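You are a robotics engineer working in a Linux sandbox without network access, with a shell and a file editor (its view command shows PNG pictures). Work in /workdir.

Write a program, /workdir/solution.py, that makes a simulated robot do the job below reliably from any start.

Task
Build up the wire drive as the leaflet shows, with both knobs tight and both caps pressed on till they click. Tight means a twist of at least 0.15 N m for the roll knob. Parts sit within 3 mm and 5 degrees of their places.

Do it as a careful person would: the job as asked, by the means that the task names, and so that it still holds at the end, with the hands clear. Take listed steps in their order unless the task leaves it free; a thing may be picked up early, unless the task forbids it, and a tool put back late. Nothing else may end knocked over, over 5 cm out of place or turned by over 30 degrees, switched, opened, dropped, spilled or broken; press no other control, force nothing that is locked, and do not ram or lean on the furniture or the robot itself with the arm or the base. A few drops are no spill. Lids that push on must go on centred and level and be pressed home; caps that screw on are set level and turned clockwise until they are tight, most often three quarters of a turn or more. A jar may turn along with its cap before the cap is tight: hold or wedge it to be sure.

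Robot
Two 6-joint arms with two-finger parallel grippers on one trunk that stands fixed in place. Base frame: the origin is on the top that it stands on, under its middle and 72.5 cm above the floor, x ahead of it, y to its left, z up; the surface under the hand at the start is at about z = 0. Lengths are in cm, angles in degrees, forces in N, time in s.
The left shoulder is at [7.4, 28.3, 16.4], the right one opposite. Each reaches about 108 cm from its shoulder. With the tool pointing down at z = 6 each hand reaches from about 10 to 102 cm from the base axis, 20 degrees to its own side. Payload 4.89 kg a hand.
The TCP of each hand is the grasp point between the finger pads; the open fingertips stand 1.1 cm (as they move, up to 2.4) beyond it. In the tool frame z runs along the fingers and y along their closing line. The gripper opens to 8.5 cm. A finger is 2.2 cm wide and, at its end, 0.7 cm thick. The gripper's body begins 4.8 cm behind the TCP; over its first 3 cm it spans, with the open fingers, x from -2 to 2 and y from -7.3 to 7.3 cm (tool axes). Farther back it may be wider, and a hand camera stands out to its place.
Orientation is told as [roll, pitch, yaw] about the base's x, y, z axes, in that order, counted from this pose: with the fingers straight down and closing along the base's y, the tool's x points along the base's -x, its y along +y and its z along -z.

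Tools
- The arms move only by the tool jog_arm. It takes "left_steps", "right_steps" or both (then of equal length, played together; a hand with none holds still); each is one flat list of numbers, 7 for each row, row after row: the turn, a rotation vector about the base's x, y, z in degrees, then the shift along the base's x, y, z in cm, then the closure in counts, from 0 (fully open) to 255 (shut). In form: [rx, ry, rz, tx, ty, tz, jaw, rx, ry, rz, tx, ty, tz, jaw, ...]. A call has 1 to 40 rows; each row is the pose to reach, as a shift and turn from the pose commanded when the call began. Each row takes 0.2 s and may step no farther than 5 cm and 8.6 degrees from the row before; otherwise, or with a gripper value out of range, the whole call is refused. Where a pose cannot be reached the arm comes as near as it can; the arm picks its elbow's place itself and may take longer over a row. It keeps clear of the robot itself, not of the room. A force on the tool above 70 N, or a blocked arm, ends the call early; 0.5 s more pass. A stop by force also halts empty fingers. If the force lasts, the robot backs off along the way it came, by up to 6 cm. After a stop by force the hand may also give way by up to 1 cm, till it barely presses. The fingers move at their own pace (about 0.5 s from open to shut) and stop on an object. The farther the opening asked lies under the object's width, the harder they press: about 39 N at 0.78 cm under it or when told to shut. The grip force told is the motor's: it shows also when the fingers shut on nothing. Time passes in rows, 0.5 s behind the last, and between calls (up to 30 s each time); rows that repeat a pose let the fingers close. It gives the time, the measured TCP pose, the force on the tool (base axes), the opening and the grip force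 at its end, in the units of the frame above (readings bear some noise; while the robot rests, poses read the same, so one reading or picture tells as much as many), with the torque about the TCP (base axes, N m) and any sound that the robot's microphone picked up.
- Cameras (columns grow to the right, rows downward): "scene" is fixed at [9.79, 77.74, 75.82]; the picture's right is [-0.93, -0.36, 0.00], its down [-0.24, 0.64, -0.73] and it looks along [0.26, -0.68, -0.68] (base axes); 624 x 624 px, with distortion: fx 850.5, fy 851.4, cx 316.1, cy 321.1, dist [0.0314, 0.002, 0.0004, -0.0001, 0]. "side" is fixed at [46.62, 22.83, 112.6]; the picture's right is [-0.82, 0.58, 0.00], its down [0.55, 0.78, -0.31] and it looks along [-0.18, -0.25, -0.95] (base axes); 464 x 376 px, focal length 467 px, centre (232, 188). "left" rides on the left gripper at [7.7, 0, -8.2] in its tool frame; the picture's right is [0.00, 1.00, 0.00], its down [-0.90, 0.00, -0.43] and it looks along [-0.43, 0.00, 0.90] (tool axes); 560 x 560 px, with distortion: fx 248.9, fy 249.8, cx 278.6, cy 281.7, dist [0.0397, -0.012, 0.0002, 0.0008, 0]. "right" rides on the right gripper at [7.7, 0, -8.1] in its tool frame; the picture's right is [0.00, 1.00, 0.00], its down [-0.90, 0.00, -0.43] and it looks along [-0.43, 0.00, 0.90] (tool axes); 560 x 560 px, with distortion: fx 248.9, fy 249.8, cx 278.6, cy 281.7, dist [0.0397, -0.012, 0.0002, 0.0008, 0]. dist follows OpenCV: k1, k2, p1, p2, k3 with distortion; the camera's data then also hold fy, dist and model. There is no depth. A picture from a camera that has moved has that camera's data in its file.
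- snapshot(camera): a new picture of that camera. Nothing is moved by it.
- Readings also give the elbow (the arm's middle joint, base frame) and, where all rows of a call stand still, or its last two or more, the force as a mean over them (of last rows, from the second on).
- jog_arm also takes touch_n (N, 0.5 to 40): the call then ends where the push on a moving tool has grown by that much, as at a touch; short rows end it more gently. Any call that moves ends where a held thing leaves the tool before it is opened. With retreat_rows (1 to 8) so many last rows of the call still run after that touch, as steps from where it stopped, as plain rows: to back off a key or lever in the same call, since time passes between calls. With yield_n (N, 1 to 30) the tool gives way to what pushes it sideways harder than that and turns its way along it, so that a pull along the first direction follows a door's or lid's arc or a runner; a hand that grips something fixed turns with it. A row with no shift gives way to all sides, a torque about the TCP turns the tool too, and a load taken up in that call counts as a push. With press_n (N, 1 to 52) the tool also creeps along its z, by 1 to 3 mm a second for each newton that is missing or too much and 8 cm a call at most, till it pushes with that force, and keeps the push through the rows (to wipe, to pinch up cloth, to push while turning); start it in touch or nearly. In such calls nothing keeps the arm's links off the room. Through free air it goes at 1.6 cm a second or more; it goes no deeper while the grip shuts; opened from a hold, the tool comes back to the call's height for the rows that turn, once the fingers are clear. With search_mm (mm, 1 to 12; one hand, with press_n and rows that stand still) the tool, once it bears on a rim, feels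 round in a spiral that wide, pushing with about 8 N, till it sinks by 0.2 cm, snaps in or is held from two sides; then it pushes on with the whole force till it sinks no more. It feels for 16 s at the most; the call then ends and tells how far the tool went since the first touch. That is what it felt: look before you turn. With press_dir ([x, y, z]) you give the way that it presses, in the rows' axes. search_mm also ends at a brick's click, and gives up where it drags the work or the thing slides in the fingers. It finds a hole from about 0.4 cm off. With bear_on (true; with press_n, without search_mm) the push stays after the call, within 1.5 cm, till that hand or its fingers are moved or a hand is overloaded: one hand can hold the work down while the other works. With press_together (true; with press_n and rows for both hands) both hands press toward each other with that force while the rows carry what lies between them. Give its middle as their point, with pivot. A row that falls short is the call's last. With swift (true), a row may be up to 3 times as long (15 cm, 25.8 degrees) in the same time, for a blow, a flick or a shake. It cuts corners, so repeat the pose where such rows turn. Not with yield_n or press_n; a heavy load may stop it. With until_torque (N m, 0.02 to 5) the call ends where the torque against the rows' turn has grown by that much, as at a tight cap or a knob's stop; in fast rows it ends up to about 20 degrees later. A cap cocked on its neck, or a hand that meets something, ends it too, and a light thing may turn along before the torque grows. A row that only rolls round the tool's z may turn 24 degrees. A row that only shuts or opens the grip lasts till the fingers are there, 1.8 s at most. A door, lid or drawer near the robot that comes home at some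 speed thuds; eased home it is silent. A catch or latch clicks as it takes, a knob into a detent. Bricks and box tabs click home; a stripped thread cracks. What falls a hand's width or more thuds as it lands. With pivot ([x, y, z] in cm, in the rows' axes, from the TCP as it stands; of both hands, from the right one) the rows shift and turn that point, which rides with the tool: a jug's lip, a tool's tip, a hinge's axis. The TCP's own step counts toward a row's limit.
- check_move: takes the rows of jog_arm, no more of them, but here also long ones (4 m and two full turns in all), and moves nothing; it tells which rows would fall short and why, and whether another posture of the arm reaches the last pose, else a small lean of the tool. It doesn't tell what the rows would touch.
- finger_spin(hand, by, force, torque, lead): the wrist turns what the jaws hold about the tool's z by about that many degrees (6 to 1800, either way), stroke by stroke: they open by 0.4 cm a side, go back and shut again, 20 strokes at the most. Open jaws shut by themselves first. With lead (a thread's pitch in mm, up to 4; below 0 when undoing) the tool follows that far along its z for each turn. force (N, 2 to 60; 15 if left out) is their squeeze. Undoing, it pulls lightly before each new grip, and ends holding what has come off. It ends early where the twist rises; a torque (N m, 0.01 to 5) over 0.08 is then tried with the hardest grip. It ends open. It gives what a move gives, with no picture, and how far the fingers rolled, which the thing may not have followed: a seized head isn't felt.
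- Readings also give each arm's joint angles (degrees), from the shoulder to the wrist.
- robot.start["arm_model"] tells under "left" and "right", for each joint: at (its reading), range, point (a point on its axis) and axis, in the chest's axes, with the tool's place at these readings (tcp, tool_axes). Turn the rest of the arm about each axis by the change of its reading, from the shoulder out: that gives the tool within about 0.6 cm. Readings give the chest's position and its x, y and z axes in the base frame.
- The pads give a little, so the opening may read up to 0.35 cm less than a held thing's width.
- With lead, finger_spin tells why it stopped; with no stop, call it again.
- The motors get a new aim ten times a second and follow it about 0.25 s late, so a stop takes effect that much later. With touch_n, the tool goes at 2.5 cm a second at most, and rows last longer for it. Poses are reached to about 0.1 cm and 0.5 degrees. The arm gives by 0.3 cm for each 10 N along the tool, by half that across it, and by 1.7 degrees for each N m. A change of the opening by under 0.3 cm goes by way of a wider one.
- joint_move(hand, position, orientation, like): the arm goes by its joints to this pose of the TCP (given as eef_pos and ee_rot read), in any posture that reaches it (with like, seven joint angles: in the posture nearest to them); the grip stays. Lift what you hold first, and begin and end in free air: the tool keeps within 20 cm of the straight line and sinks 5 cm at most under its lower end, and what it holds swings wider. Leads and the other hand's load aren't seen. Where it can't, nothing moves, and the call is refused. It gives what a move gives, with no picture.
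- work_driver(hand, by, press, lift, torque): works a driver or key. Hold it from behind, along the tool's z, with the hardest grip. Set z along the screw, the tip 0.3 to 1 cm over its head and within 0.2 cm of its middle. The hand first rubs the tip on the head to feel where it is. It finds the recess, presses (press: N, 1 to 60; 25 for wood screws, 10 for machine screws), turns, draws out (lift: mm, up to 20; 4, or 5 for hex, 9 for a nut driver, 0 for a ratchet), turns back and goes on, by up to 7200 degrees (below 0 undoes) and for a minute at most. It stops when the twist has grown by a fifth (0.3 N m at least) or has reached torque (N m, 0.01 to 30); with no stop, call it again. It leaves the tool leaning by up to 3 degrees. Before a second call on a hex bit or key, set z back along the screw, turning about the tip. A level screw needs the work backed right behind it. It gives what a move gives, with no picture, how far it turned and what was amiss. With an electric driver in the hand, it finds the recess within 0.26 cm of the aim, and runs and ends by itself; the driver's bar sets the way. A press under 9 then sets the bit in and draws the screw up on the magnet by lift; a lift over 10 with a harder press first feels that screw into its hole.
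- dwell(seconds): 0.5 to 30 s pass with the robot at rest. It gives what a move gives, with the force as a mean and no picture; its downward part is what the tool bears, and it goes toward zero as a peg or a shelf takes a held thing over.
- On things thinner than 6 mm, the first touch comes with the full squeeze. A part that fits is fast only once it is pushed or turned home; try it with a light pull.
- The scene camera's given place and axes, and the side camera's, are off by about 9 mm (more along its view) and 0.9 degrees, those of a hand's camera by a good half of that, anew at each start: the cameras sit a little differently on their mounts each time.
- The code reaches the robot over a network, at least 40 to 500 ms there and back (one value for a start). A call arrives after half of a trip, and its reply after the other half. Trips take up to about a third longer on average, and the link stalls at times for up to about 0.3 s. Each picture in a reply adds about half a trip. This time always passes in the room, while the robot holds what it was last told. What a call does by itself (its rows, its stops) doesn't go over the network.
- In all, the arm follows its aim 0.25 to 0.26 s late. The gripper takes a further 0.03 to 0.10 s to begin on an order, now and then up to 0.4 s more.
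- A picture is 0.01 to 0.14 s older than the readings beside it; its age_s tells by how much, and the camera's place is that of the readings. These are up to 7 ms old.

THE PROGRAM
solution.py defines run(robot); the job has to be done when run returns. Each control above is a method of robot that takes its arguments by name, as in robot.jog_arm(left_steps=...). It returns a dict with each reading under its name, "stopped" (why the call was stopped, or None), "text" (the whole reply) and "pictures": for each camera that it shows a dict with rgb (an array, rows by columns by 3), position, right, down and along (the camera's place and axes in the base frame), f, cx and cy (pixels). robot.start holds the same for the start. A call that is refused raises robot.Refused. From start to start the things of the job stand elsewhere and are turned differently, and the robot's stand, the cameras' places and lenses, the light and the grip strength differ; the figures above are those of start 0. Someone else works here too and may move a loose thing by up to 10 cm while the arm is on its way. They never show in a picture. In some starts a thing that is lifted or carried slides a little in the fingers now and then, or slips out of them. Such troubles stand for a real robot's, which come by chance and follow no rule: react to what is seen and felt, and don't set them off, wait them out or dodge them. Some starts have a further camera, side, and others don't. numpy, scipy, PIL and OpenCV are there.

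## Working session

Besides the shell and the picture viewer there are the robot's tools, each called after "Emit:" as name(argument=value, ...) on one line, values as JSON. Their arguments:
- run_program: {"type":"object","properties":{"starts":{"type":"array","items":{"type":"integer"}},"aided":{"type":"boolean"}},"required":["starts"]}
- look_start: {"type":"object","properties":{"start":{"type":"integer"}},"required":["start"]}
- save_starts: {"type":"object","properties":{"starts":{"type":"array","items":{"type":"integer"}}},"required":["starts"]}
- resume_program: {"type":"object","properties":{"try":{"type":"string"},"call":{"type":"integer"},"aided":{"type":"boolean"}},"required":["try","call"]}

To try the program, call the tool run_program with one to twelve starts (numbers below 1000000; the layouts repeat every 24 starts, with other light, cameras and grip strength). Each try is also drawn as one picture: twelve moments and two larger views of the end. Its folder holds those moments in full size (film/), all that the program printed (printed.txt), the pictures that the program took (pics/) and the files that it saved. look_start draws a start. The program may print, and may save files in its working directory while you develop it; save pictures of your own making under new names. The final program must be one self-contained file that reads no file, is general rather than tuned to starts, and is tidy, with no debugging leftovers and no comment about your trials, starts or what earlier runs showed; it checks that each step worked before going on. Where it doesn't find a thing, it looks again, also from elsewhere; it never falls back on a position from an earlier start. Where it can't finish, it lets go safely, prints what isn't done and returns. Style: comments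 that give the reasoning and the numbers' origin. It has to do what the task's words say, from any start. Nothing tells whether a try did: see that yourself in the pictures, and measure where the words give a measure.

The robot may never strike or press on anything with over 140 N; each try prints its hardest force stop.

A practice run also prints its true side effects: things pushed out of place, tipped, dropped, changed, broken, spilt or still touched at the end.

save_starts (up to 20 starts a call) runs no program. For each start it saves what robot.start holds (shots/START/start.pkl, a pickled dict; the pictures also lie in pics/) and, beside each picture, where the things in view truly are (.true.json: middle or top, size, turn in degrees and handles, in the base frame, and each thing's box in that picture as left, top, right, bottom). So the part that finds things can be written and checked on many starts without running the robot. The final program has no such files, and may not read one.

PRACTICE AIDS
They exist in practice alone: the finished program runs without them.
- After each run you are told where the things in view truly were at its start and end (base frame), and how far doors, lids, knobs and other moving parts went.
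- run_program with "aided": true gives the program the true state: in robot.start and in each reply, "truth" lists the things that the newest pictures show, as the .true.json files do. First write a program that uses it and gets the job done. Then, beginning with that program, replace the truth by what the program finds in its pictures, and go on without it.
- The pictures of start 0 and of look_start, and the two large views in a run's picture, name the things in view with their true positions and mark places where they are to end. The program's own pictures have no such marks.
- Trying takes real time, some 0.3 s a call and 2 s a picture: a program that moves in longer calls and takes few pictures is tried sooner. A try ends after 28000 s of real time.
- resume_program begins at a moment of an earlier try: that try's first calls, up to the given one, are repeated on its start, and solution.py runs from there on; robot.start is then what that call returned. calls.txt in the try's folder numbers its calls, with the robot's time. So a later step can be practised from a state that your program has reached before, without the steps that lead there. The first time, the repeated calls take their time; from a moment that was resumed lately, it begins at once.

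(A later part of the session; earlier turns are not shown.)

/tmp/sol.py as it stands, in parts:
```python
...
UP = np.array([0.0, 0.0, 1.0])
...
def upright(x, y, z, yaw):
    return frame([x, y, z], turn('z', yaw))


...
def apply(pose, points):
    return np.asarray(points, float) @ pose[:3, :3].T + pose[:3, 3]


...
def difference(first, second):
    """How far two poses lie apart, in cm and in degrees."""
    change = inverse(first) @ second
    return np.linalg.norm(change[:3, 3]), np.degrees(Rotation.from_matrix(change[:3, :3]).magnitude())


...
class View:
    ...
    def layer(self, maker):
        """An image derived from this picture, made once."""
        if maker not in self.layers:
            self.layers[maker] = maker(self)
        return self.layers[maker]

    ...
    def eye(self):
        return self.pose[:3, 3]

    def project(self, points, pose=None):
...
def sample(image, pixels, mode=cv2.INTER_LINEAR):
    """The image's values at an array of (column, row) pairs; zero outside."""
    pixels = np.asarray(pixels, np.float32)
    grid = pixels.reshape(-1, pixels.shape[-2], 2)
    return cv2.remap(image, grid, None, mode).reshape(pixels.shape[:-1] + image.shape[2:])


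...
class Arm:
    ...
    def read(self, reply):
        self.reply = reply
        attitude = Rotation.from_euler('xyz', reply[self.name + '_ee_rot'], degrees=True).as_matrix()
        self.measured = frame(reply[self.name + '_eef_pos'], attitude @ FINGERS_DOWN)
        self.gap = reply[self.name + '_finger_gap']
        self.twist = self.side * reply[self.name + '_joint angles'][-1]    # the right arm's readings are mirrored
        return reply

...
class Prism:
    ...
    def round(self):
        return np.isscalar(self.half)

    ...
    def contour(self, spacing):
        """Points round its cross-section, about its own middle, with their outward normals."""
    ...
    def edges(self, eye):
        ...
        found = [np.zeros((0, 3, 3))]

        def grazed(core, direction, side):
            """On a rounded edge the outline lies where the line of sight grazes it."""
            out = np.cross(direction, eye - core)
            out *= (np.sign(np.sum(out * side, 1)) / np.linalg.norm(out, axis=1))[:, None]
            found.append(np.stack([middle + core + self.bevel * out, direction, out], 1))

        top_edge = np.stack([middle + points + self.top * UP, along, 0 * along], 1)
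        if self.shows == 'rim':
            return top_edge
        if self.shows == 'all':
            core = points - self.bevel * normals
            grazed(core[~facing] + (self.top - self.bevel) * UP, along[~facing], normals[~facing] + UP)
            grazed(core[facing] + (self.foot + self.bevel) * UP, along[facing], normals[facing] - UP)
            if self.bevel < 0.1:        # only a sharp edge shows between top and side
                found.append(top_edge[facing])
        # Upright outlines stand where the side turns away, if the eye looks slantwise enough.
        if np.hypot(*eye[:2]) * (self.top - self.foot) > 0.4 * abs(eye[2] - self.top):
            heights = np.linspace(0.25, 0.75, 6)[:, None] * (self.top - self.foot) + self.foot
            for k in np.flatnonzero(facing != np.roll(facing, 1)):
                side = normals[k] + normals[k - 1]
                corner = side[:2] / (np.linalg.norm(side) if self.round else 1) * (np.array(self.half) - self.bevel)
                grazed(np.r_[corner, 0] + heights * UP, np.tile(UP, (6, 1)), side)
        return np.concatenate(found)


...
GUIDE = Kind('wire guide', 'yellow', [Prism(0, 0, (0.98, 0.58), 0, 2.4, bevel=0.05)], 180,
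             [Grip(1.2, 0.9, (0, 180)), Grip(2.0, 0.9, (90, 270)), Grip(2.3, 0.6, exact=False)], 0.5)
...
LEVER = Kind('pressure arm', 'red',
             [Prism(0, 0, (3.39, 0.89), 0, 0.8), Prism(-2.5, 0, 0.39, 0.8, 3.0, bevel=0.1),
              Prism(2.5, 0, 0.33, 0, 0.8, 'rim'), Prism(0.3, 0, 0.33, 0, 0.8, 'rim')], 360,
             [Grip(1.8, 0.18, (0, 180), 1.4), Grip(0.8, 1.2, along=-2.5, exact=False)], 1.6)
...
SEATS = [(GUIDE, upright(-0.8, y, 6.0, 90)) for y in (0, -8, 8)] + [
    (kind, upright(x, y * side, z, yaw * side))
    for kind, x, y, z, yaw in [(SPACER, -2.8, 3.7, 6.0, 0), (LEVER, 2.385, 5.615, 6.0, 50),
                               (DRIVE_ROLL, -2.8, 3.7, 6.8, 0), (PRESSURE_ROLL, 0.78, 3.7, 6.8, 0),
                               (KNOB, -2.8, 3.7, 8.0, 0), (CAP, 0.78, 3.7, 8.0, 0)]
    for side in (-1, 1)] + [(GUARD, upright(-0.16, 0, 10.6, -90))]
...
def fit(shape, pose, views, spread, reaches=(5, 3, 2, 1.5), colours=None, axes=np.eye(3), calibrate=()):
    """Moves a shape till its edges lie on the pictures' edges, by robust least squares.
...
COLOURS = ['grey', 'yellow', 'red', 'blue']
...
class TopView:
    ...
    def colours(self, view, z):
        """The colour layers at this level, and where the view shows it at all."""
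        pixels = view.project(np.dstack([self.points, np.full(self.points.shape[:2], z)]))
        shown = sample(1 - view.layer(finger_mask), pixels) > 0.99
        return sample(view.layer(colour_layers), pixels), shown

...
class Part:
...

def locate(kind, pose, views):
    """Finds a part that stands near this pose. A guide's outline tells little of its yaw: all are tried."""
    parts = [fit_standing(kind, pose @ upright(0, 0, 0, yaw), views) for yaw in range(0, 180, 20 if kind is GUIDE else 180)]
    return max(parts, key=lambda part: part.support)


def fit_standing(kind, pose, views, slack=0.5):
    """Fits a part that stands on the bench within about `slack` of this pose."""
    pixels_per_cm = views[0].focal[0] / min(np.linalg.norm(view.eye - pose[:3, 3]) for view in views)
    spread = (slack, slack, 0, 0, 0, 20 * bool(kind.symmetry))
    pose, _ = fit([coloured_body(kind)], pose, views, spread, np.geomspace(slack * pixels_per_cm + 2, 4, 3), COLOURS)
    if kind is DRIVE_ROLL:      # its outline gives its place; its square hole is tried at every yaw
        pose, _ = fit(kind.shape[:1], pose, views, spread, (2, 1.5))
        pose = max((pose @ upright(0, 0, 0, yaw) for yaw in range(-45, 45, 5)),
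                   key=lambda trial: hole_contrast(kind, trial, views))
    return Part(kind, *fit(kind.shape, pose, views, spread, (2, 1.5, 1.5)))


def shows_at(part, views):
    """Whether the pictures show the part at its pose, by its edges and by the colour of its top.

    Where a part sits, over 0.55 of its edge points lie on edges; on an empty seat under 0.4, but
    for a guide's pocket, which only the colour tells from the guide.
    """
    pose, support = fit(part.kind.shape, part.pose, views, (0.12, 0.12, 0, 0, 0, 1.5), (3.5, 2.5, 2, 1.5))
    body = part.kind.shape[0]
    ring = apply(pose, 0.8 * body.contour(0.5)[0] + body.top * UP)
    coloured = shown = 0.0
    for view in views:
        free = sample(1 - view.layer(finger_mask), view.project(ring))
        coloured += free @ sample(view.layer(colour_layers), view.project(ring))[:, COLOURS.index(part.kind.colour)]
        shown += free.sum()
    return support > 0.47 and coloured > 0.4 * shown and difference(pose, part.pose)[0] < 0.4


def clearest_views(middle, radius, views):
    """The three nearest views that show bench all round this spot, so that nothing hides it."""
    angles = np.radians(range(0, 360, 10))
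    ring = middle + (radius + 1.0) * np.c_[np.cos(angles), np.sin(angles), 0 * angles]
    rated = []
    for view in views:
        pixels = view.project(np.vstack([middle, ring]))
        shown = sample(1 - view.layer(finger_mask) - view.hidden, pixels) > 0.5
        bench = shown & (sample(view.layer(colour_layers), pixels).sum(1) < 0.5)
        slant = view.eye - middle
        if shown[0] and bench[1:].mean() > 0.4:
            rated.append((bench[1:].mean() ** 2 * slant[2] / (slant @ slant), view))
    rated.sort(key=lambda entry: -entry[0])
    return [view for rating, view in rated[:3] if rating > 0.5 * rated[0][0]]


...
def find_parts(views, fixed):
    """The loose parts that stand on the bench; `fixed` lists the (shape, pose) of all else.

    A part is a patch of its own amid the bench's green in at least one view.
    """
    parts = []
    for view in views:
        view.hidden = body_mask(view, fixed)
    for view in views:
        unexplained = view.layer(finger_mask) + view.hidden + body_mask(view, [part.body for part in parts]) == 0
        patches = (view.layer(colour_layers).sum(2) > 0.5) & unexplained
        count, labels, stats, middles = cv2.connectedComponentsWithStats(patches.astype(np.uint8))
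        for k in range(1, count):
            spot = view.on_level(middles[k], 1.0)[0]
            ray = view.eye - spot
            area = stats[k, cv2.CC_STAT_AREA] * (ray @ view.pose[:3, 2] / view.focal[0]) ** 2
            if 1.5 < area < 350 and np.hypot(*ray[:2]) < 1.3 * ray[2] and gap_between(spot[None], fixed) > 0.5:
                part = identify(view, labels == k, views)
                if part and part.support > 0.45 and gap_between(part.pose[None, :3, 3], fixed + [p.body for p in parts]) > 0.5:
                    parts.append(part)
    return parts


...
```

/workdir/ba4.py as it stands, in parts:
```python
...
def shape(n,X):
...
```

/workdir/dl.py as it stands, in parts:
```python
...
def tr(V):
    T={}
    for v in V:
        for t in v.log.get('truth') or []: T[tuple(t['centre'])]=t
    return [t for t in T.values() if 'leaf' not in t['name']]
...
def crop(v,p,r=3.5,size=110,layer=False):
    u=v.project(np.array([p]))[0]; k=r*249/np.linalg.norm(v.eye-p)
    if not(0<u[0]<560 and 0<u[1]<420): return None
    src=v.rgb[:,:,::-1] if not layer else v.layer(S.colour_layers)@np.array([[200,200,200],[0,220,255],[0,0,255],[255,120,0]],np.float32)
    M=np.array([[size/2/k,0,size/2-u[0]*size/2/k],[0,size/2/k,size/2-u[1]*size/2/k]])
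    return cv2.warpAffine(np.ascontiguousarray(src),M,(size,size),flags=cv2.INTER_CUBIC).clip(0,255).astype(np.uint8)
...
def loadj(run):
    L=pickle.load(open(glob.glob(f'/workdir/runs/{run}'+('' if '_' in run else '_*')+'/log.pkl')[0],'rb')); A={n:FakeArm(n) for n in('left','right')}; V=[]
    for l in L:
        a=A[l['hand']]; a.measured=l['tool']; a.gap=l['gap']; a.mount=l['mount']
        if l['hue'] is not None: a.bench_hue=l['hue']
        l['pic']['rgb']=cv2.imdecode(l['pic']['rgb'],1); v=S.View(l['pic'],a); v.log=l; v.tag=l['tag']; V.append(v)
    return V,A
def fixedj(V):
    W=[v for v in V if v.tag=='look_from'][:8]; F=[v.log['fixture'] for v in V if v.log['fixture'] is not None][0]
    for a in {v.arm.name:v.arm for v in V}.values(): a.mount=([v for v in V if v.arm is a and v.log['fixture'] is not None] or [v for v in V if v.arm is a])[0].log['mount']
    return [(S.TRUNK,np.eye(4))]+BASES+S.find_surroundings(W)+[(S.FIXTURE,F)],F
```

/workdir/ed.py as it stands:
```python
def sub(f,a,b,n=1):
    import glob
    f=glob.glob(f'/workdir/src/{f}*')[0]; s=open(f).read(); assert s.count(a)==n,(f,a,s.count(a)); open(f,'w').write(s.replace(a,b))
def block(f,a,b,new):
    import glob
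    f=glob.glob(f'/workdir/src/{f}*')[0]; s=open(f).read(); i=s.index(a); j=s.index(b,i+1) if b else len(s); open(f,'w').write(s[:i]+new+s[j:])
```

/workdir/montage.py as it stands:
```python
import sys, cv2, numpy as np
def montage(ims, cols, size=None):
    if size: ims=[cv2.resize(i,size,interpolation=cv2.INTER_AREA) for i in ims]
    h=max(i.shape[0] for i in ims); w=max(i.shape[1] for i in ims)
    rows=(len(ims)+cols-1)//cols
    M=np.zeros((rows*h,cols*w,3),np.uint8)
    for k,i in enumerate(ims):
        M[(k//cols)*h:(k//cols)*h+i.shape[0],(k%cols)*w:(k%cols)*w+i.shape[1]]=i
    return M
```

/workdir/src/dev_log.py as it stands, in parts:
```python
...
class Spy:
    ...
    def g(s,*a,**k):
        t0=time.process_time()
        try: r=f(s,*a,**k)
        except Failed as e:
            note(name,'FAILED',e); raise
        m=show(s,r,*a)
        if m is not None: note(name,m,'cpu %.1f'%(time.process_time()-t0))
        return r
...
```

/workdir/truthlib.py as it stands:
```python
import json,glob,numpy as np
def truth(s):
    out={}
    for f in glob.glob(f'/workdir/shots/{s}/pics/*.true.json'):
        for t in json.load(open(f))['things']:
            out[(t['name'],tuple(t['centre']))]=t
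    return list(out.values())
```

View /workdir/v/a.png

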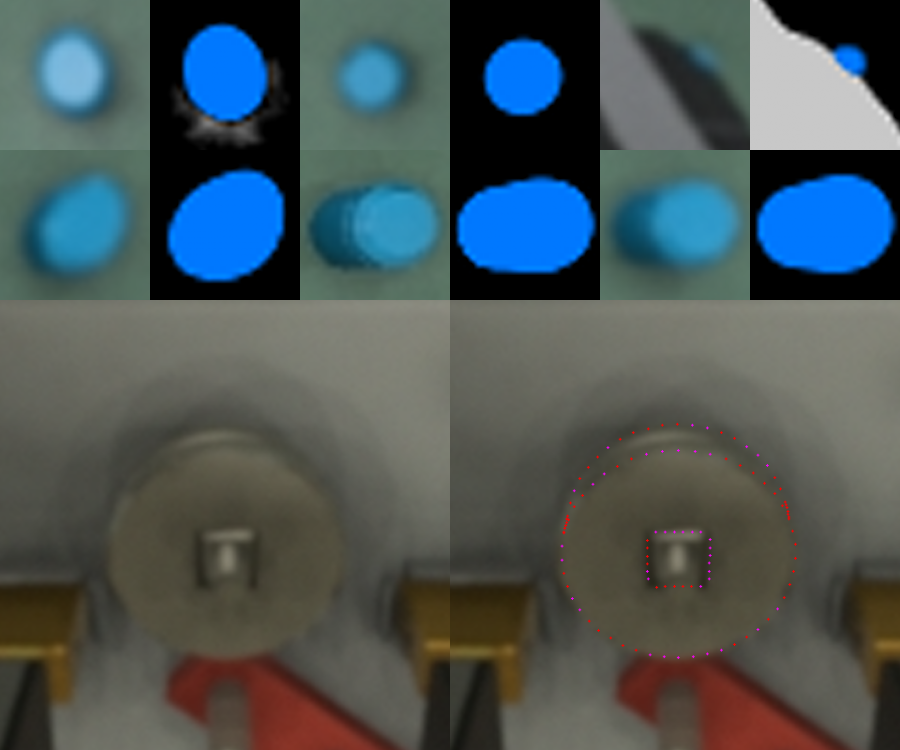

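```bash
cd /workdir && python3 - <<'EOF'
import re,glob,numpy as np
for f in sorted(glob.glob('runs/01[568]*/trace.txt')):
    L=open(f).read().split('\n'); o=[]
    for i,l in enumerate(L):
        m=re.search(r'held err\(tool\) \[(.*)\] yaw (\S+) tilt (\S+)',l)
        if m:
            e=np.array(m.group(1).split(),float)
            if abs(e).max()>0.13 or float(m.group(3))>1.5 or abs(float(m.group(2)))>2.5:
                k=[x for x in L[:i] if 'plan_direct' in x][-1].split()
                o.append(f'{k[4]} {k[5]} {e} y{m.group(2)} t{m.group(3)} | '+' '.join(L[i+1].split()[3:8]))
    if o: print(f.split('/')[1],*o,sep='\n    ')
EOF
grep -h "pressure arm" runs/016_start32/trace.txt | grep plan | head -4 | cut -c1-150; grep survey runs/016_start32/trace.txt | grep -o "('arm'[^)]*)" | tr '\n' ' '; grep -c search_mm runs/018*/trace.txt | tr '\n' ' '
```

```text
016_start30
    drive roll [-0.12 -0.05  0.01] y3 t0 | sup 0.65 diff 0.11 0.2
016_start32
    pressure arm [ 1.17 -0.04 -0.  ] y-0 t0 | sup 0.40 diff 0.04 0.5
018_start48
    axle cap [-0.07 -0.02 -0.08] y-0 t2 | sup 0.96 diff 0.06 0.2
018_start51
    roll spacer [-0.14  0.01  0.04] y-0 t0 | sup 0.70 diff 0.08 0.6
    pressure arm [-0.08 -0.03  0.08] y-0 t3 | sup 0.83 diff 0.12 2.8
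    drive roll [-0.01 -0.06 -0.04] y-3 t0 | sup 0.64 diff 0.03 1.8
018_start52
    roll knob [-0.   -0.02 -0.2 ] y0 t0 | sup 0.71 diff 0.11 0.4
018_start54
    roll knob [-0.08  0.03 -0.25] y-0 t0 | sup 0.61 diff 0.14 0.2
018_start56
    pressure arm [1.16 0.05 0.02] y0 t0 | sup 0.38 diff 0.06 0.6
    pressure arm [ 1.2   0.03 -0.03] y0 t0 | sup 0.42 diff 0.08 0.3
    pressure arm [1.2  0.02 0.06] y0 t0 | sup 0.38 diff 0.08 1.8
    pressure roll [-0.15  0.03 -0.04] y-0 t0 | sup 0.50 diff 0.03 0.3
[282 405] plan_direct right pressure arm (36.75 -28.73 0.00|76.7 0.0) w1.8 tool(37.07 -27.37 2.59|76.7 0.0) room 10.69 yaw -50 cpu 0.1
('arm', 9, 24, 0.81) ('arm', 37, -29, 0.52) ('arm', 8, 24, 0.8) ('arm', 37, -29, 0.51) ('arm', 9, 24, 0.8) ('arm', 9, 24, 0.7) ('arm', 8, 24, 0.76) runs/018_start48/trace.txt:1 runs/018_start49/trace.txt:0 runs/018_start50/trace.txt:3 runs/018_start51/trace.txt:1 runs/018_start52/trace.txt:2 runs/018_start53/trace.txt:3 runs/018_start54/trace.txt:1 runs/018_start55/trace.txt:0 runs/018_start56/trace.txt:0 runs/018_start57/trace.txt:1 runs/018_start58/trace.txt:0 runs/018_start59/trace.txt:0 
```

```bash
cd /workdir && cat > /tmp/e.py <<'EOF'
from ed import *
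block('p2','        top_edge = np.stack','        # Upright outlines','''        for z, way in ((self.top, 1), (self.foot, -1)):
            end_shows, ends = way * (eye[2] - z) > 0, np.stack([middle + points + z * UP, along, 0 * along], 1)
            if self.shows == 'rim' and end_shows:
                return ends
            if self.shows == 'all':
                core, last = points - self.bevel * (normals + way * UP) + z * UP, facing != end_shows
                grazed(core[last], along[last], normals[last] + way * UP)
                if end_shows and self.bevel < 0.1:      # only a sharp edge shows between end and side
                    found.append(ends[facing])
''')
sub('p2',"        if np.hypot(*eye[:2]) * (self.top","        if self.shows != 'rim' and np.hypot(*eye[:2]) * (self.top")
sub('p4','shown = sample(1 - view.layer(finger_mask), pixels) > 0.99','shown = sample(1 - view.layer(finger_mask) - view.hidden, pixels) > 0.99')
block('p4','def locate(kind','def fit_standing','''def locate(kind, pose, views):
    """Finds a part that stands near this pose.

    A guide's outline tells little of its yaw, and a pressure arm's long sides fit anywhere along
    them, so these two are tried from several starts.
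    """
    starts = {GUIDE: [upright(0, 0, 0, yaw) for yaw in range(0, 180, 20)],
              LEVER: [upright(x, 0, 0, 0) for x in (0, -1.2, -0.6, 0.6, 1.2)]}.get(kind, [np.eye(4)])
    return max((fit_standing(kind, pose @ start, views) for start in starts), key=lambda part: part.support)


''')
block('p4','def shows_at(part','def clearest_views','''def colour_share(part, views):
    """How much of the part's body has its colour, over all views that show the place."""
    body = part.kind.shape[0]
    ring = apply(part.pose, 0.8 * body.contour(0.5)[0] + 0.8 * body.top * UP)
    coloured = shown = 0.0
    for view in views:
        free = sample(1 - view.layer(finger_mask) - view.hidden, view.project(ring)) > 0.5
        coloured += free @ sample(view.layer(colour_layers), view.project(ring))[:, COLOURS.index(part.kind.colour)]
        shown += free.sum()
    return coloured / max(shown, 1)


def shows_at(part, views):
    """Whether the pictures show the part at its pose.

    Where a part sits, over 0.4 of its edge points lie on edges, and on an empty seat fewer, but
    for a guide's pocket, which only the colour tells from the guide.
    """
    pose, support = fit(part.kind.shape, part.pose, views, (0.12, 0.12, 0, 0, 0, 1.5), (3.5, 2.5, 2, 1.5))
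    return support > 0.4 and colour_share(part, views) > 0.4 and difference(pose, part.pose)[0] < 0.4


''')
sub('p4','if part and part.support > 0.45 and gap_between','if part and part.support > 0.3 and gap_between')
EOF
python3 /tmp/e.py && cat > t24.py <<'EOF'
from dl import *
import time
for run in sys.argv[1:]:
    V,A=loadj(run); fx,F=fixedj(V)
    groups=[]; 
    for i,v in enumerate(V):
        if v.tag=='look_from':
            if not groups or groups[-1][-1] is not V[i-1] or len(groups[-1])==16: groups.append([])
            groups[-1].append(v)
    for W in groups[:2]:
        step=W[0].log['step']; seated=[S.Part(k,F@p) for k,p in S.SEATS[:step]]
        T=[t for t in tr(W) if t['centre'][2]<3]
        t0=time.time(); P=S.find_parts(W,fx+[p.body for p in seated]); good=[];bad=[]
        for p in P:
            c=S.apply(p.pose,[0,0,0]); m=[t for t in T if t['name']==p.kind.name and np.hypot(*(t['centre'][:2]-c[:2]))<.5]
            (good if m else bad).append((p.kind.name.split()[-1],round(float(p.support),2),round(float(S.colour_share(p,W)),2),*([] if m else c[:2].round().astype(int).tolist())))
        print(run[4:],len(W),len(good),'/',16-step,'minsup',min(good,key=lambda g:g[1]),'mincol',min(good,key=lambda g:g[2]),'BAD',bad,flush=True)
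        for v in W: v.layers={}
EOF
(python3 t24.py 018_start{48,49,50,51,52,53} 016_start{25,26} > /tmp/o1 2>&1 &  python3 t24.py 018_start{54,55,56,57,58,59} 016_start{32,45} > /tmp/o2 2>&1; wait); cat /tmp/o1 /tmp/o2 | tr -d "'" | cut -c1-330
```

```text
start48 16 16 / 16 minsup (knob, 0.65, 1.0) mincol (guide, 0.84, 0.89) BAD [(guide, 0.35, 0.0, -3, 5)]
start49 16 16 / 16 minsup (knob, 0.67, 1.0) mincol (cap, 0.74, 0.8) BAD []
start49 16 6 / 6 minsup (knob, 0.67, 1.0) mincol (cap, 0.79, 0.8) BAD []
start50 16 15 / 16 minsup (cap, 0.73, 1.0) mincol (spacer, 0.8, 0.8) BAD [(guide, 0.47, 0.49, 34, -30)]
start51 16 16 / 16 minsup (knob, 0.6, 1.0) mincol (guide, 0.69, 0.83) BAD [(cap, 0.58, 1.0, 71, 52)]
start51 16 10 / 10 minsup (knob, 0.67, 1.0) mincol (knob, 0.7, 1.0) BAD [(cap, 0.59, 1.0, 71, 52)]
start52 16 16 / 16 minsup (knob, 0.7, 1.0) mincol (guide, 0.82, 0.7) BAD []
start52 16 9 / 9 minsup (knob, 0.61, 1.0) mincol (cap, 0.84, 1.0) BAD []
start53 16 15 / 16 minsup (guide, 0.7, 1.0) mincol (arm, 0.88, 0.98) BAD [(guard, 0.34, 1.0, 53, -32)]
start25 16 16 / 16 minsup (guide, 0.72, 0.8) mincol (guide, 0.72, 0.8) BAD []
start25 16 8 / 8 minsup (knob, 0.73, 1.0) mincol (cap, 0.85, 0.8) BAD []
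start26 16 16 / 16 minsup (cap, 0.65, 1.0) mincol (guide, 0.76, 0.81) BAD []
start26 16 13 / 13 minsup (knob, 0.64, 1.0) mincol (spacer, 0.78, 0.83) BAD []
start54 16 16 / 16 minsup (knob, 0.58, 1.0) mincol (arm, 0.76, 0.97) BAD [(guard, 0.31, 0.97, -13, -70)]
start55 16 16 / 16 minsup (guide, 0.72, 0.74) mincol (guide, 0.72, 0.74) BAD []
start56 16 16 / 16 minsup (roll, 0.32, 0.95) mincol (guide, 0.88, 0.72) BAD []
start56 16 16 / 16 minsup (roll, 0.33, 0.95) mincol (guide, 0.9, 0.7) BAD []
start57 16 16 / 16 minsup (cap, 0.69, 1.0) mincol (arm, 0.82, 0.78) BAD []
start58 16 16 / 16 minsup (knob, 0.58, 1.0) mincol (roll, 0.7, 0.86) BAD []
start58 16 7 / 8 minsup (roll, 0.65, 1.0) mincol (roll, 0.72, 1.0) BAD []
start59 16 16 / 16 minsup (knob, 0.55, 1.0) mincol (guide, 0.78, 0.95) BAD [(cap, 0.54, 1.0, 66, 52), (cap, 0.45, 1.0, 66, 50)]
start32 16 16 / 16 minsup (roll, 0.32, 0.99) mincol (guide, 0.79, 0.81) BAD []
start32 16 12 / 12 minsup (roll, 0.31, 0.93) mincol (arm, 0.8, 0.84) BAD []
start45 16 15 / 16 minsup (cap, 0.63, 1.0) mincol (guide, 0.81, 0.92) BAD [(guide, 0.52, 0.01, 50, 55), (guard, 0.32, 1.0, 51, -34)]
start45 16 14 / 15 minsup (guide, 0.53, 1.0) mincol (arm, 0.9, 0.97) BAD [(cap, 0.59, 1.0, 66, 52), (guide, 0.44, 0.01, 50, 55), (guard, 0.32, 1.0, 51, -34), (cap, 0.47, 1.0, 66, 50), (guide, 0.41, 0.96, 39, -32)]
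```

```bash
cd /workdir && cat > t25.py <<'EOF'
from dl import *
ims=[]
for run,p in (('018_start51',(71,52,.7)),('018_start59',(66,52,.7))):
    V,A=loadj(run)
    for i,v in enumerate(V[:16]):
        c=crop(v,np.array(p),14,220)
        if c is not None: ims.append(c); print(run,i)
while len(ims)%4: ims.append(0*ims[0])
cv2.imwrite('v/a.png',np.vstack([np.hstack(ims[i:i+4]) for i in range(0,len(ims),4)]))
EOF
python3 t25.py
```

```text
018_start51 0
018_start51 3
018_start59 0
018_start59 3
```

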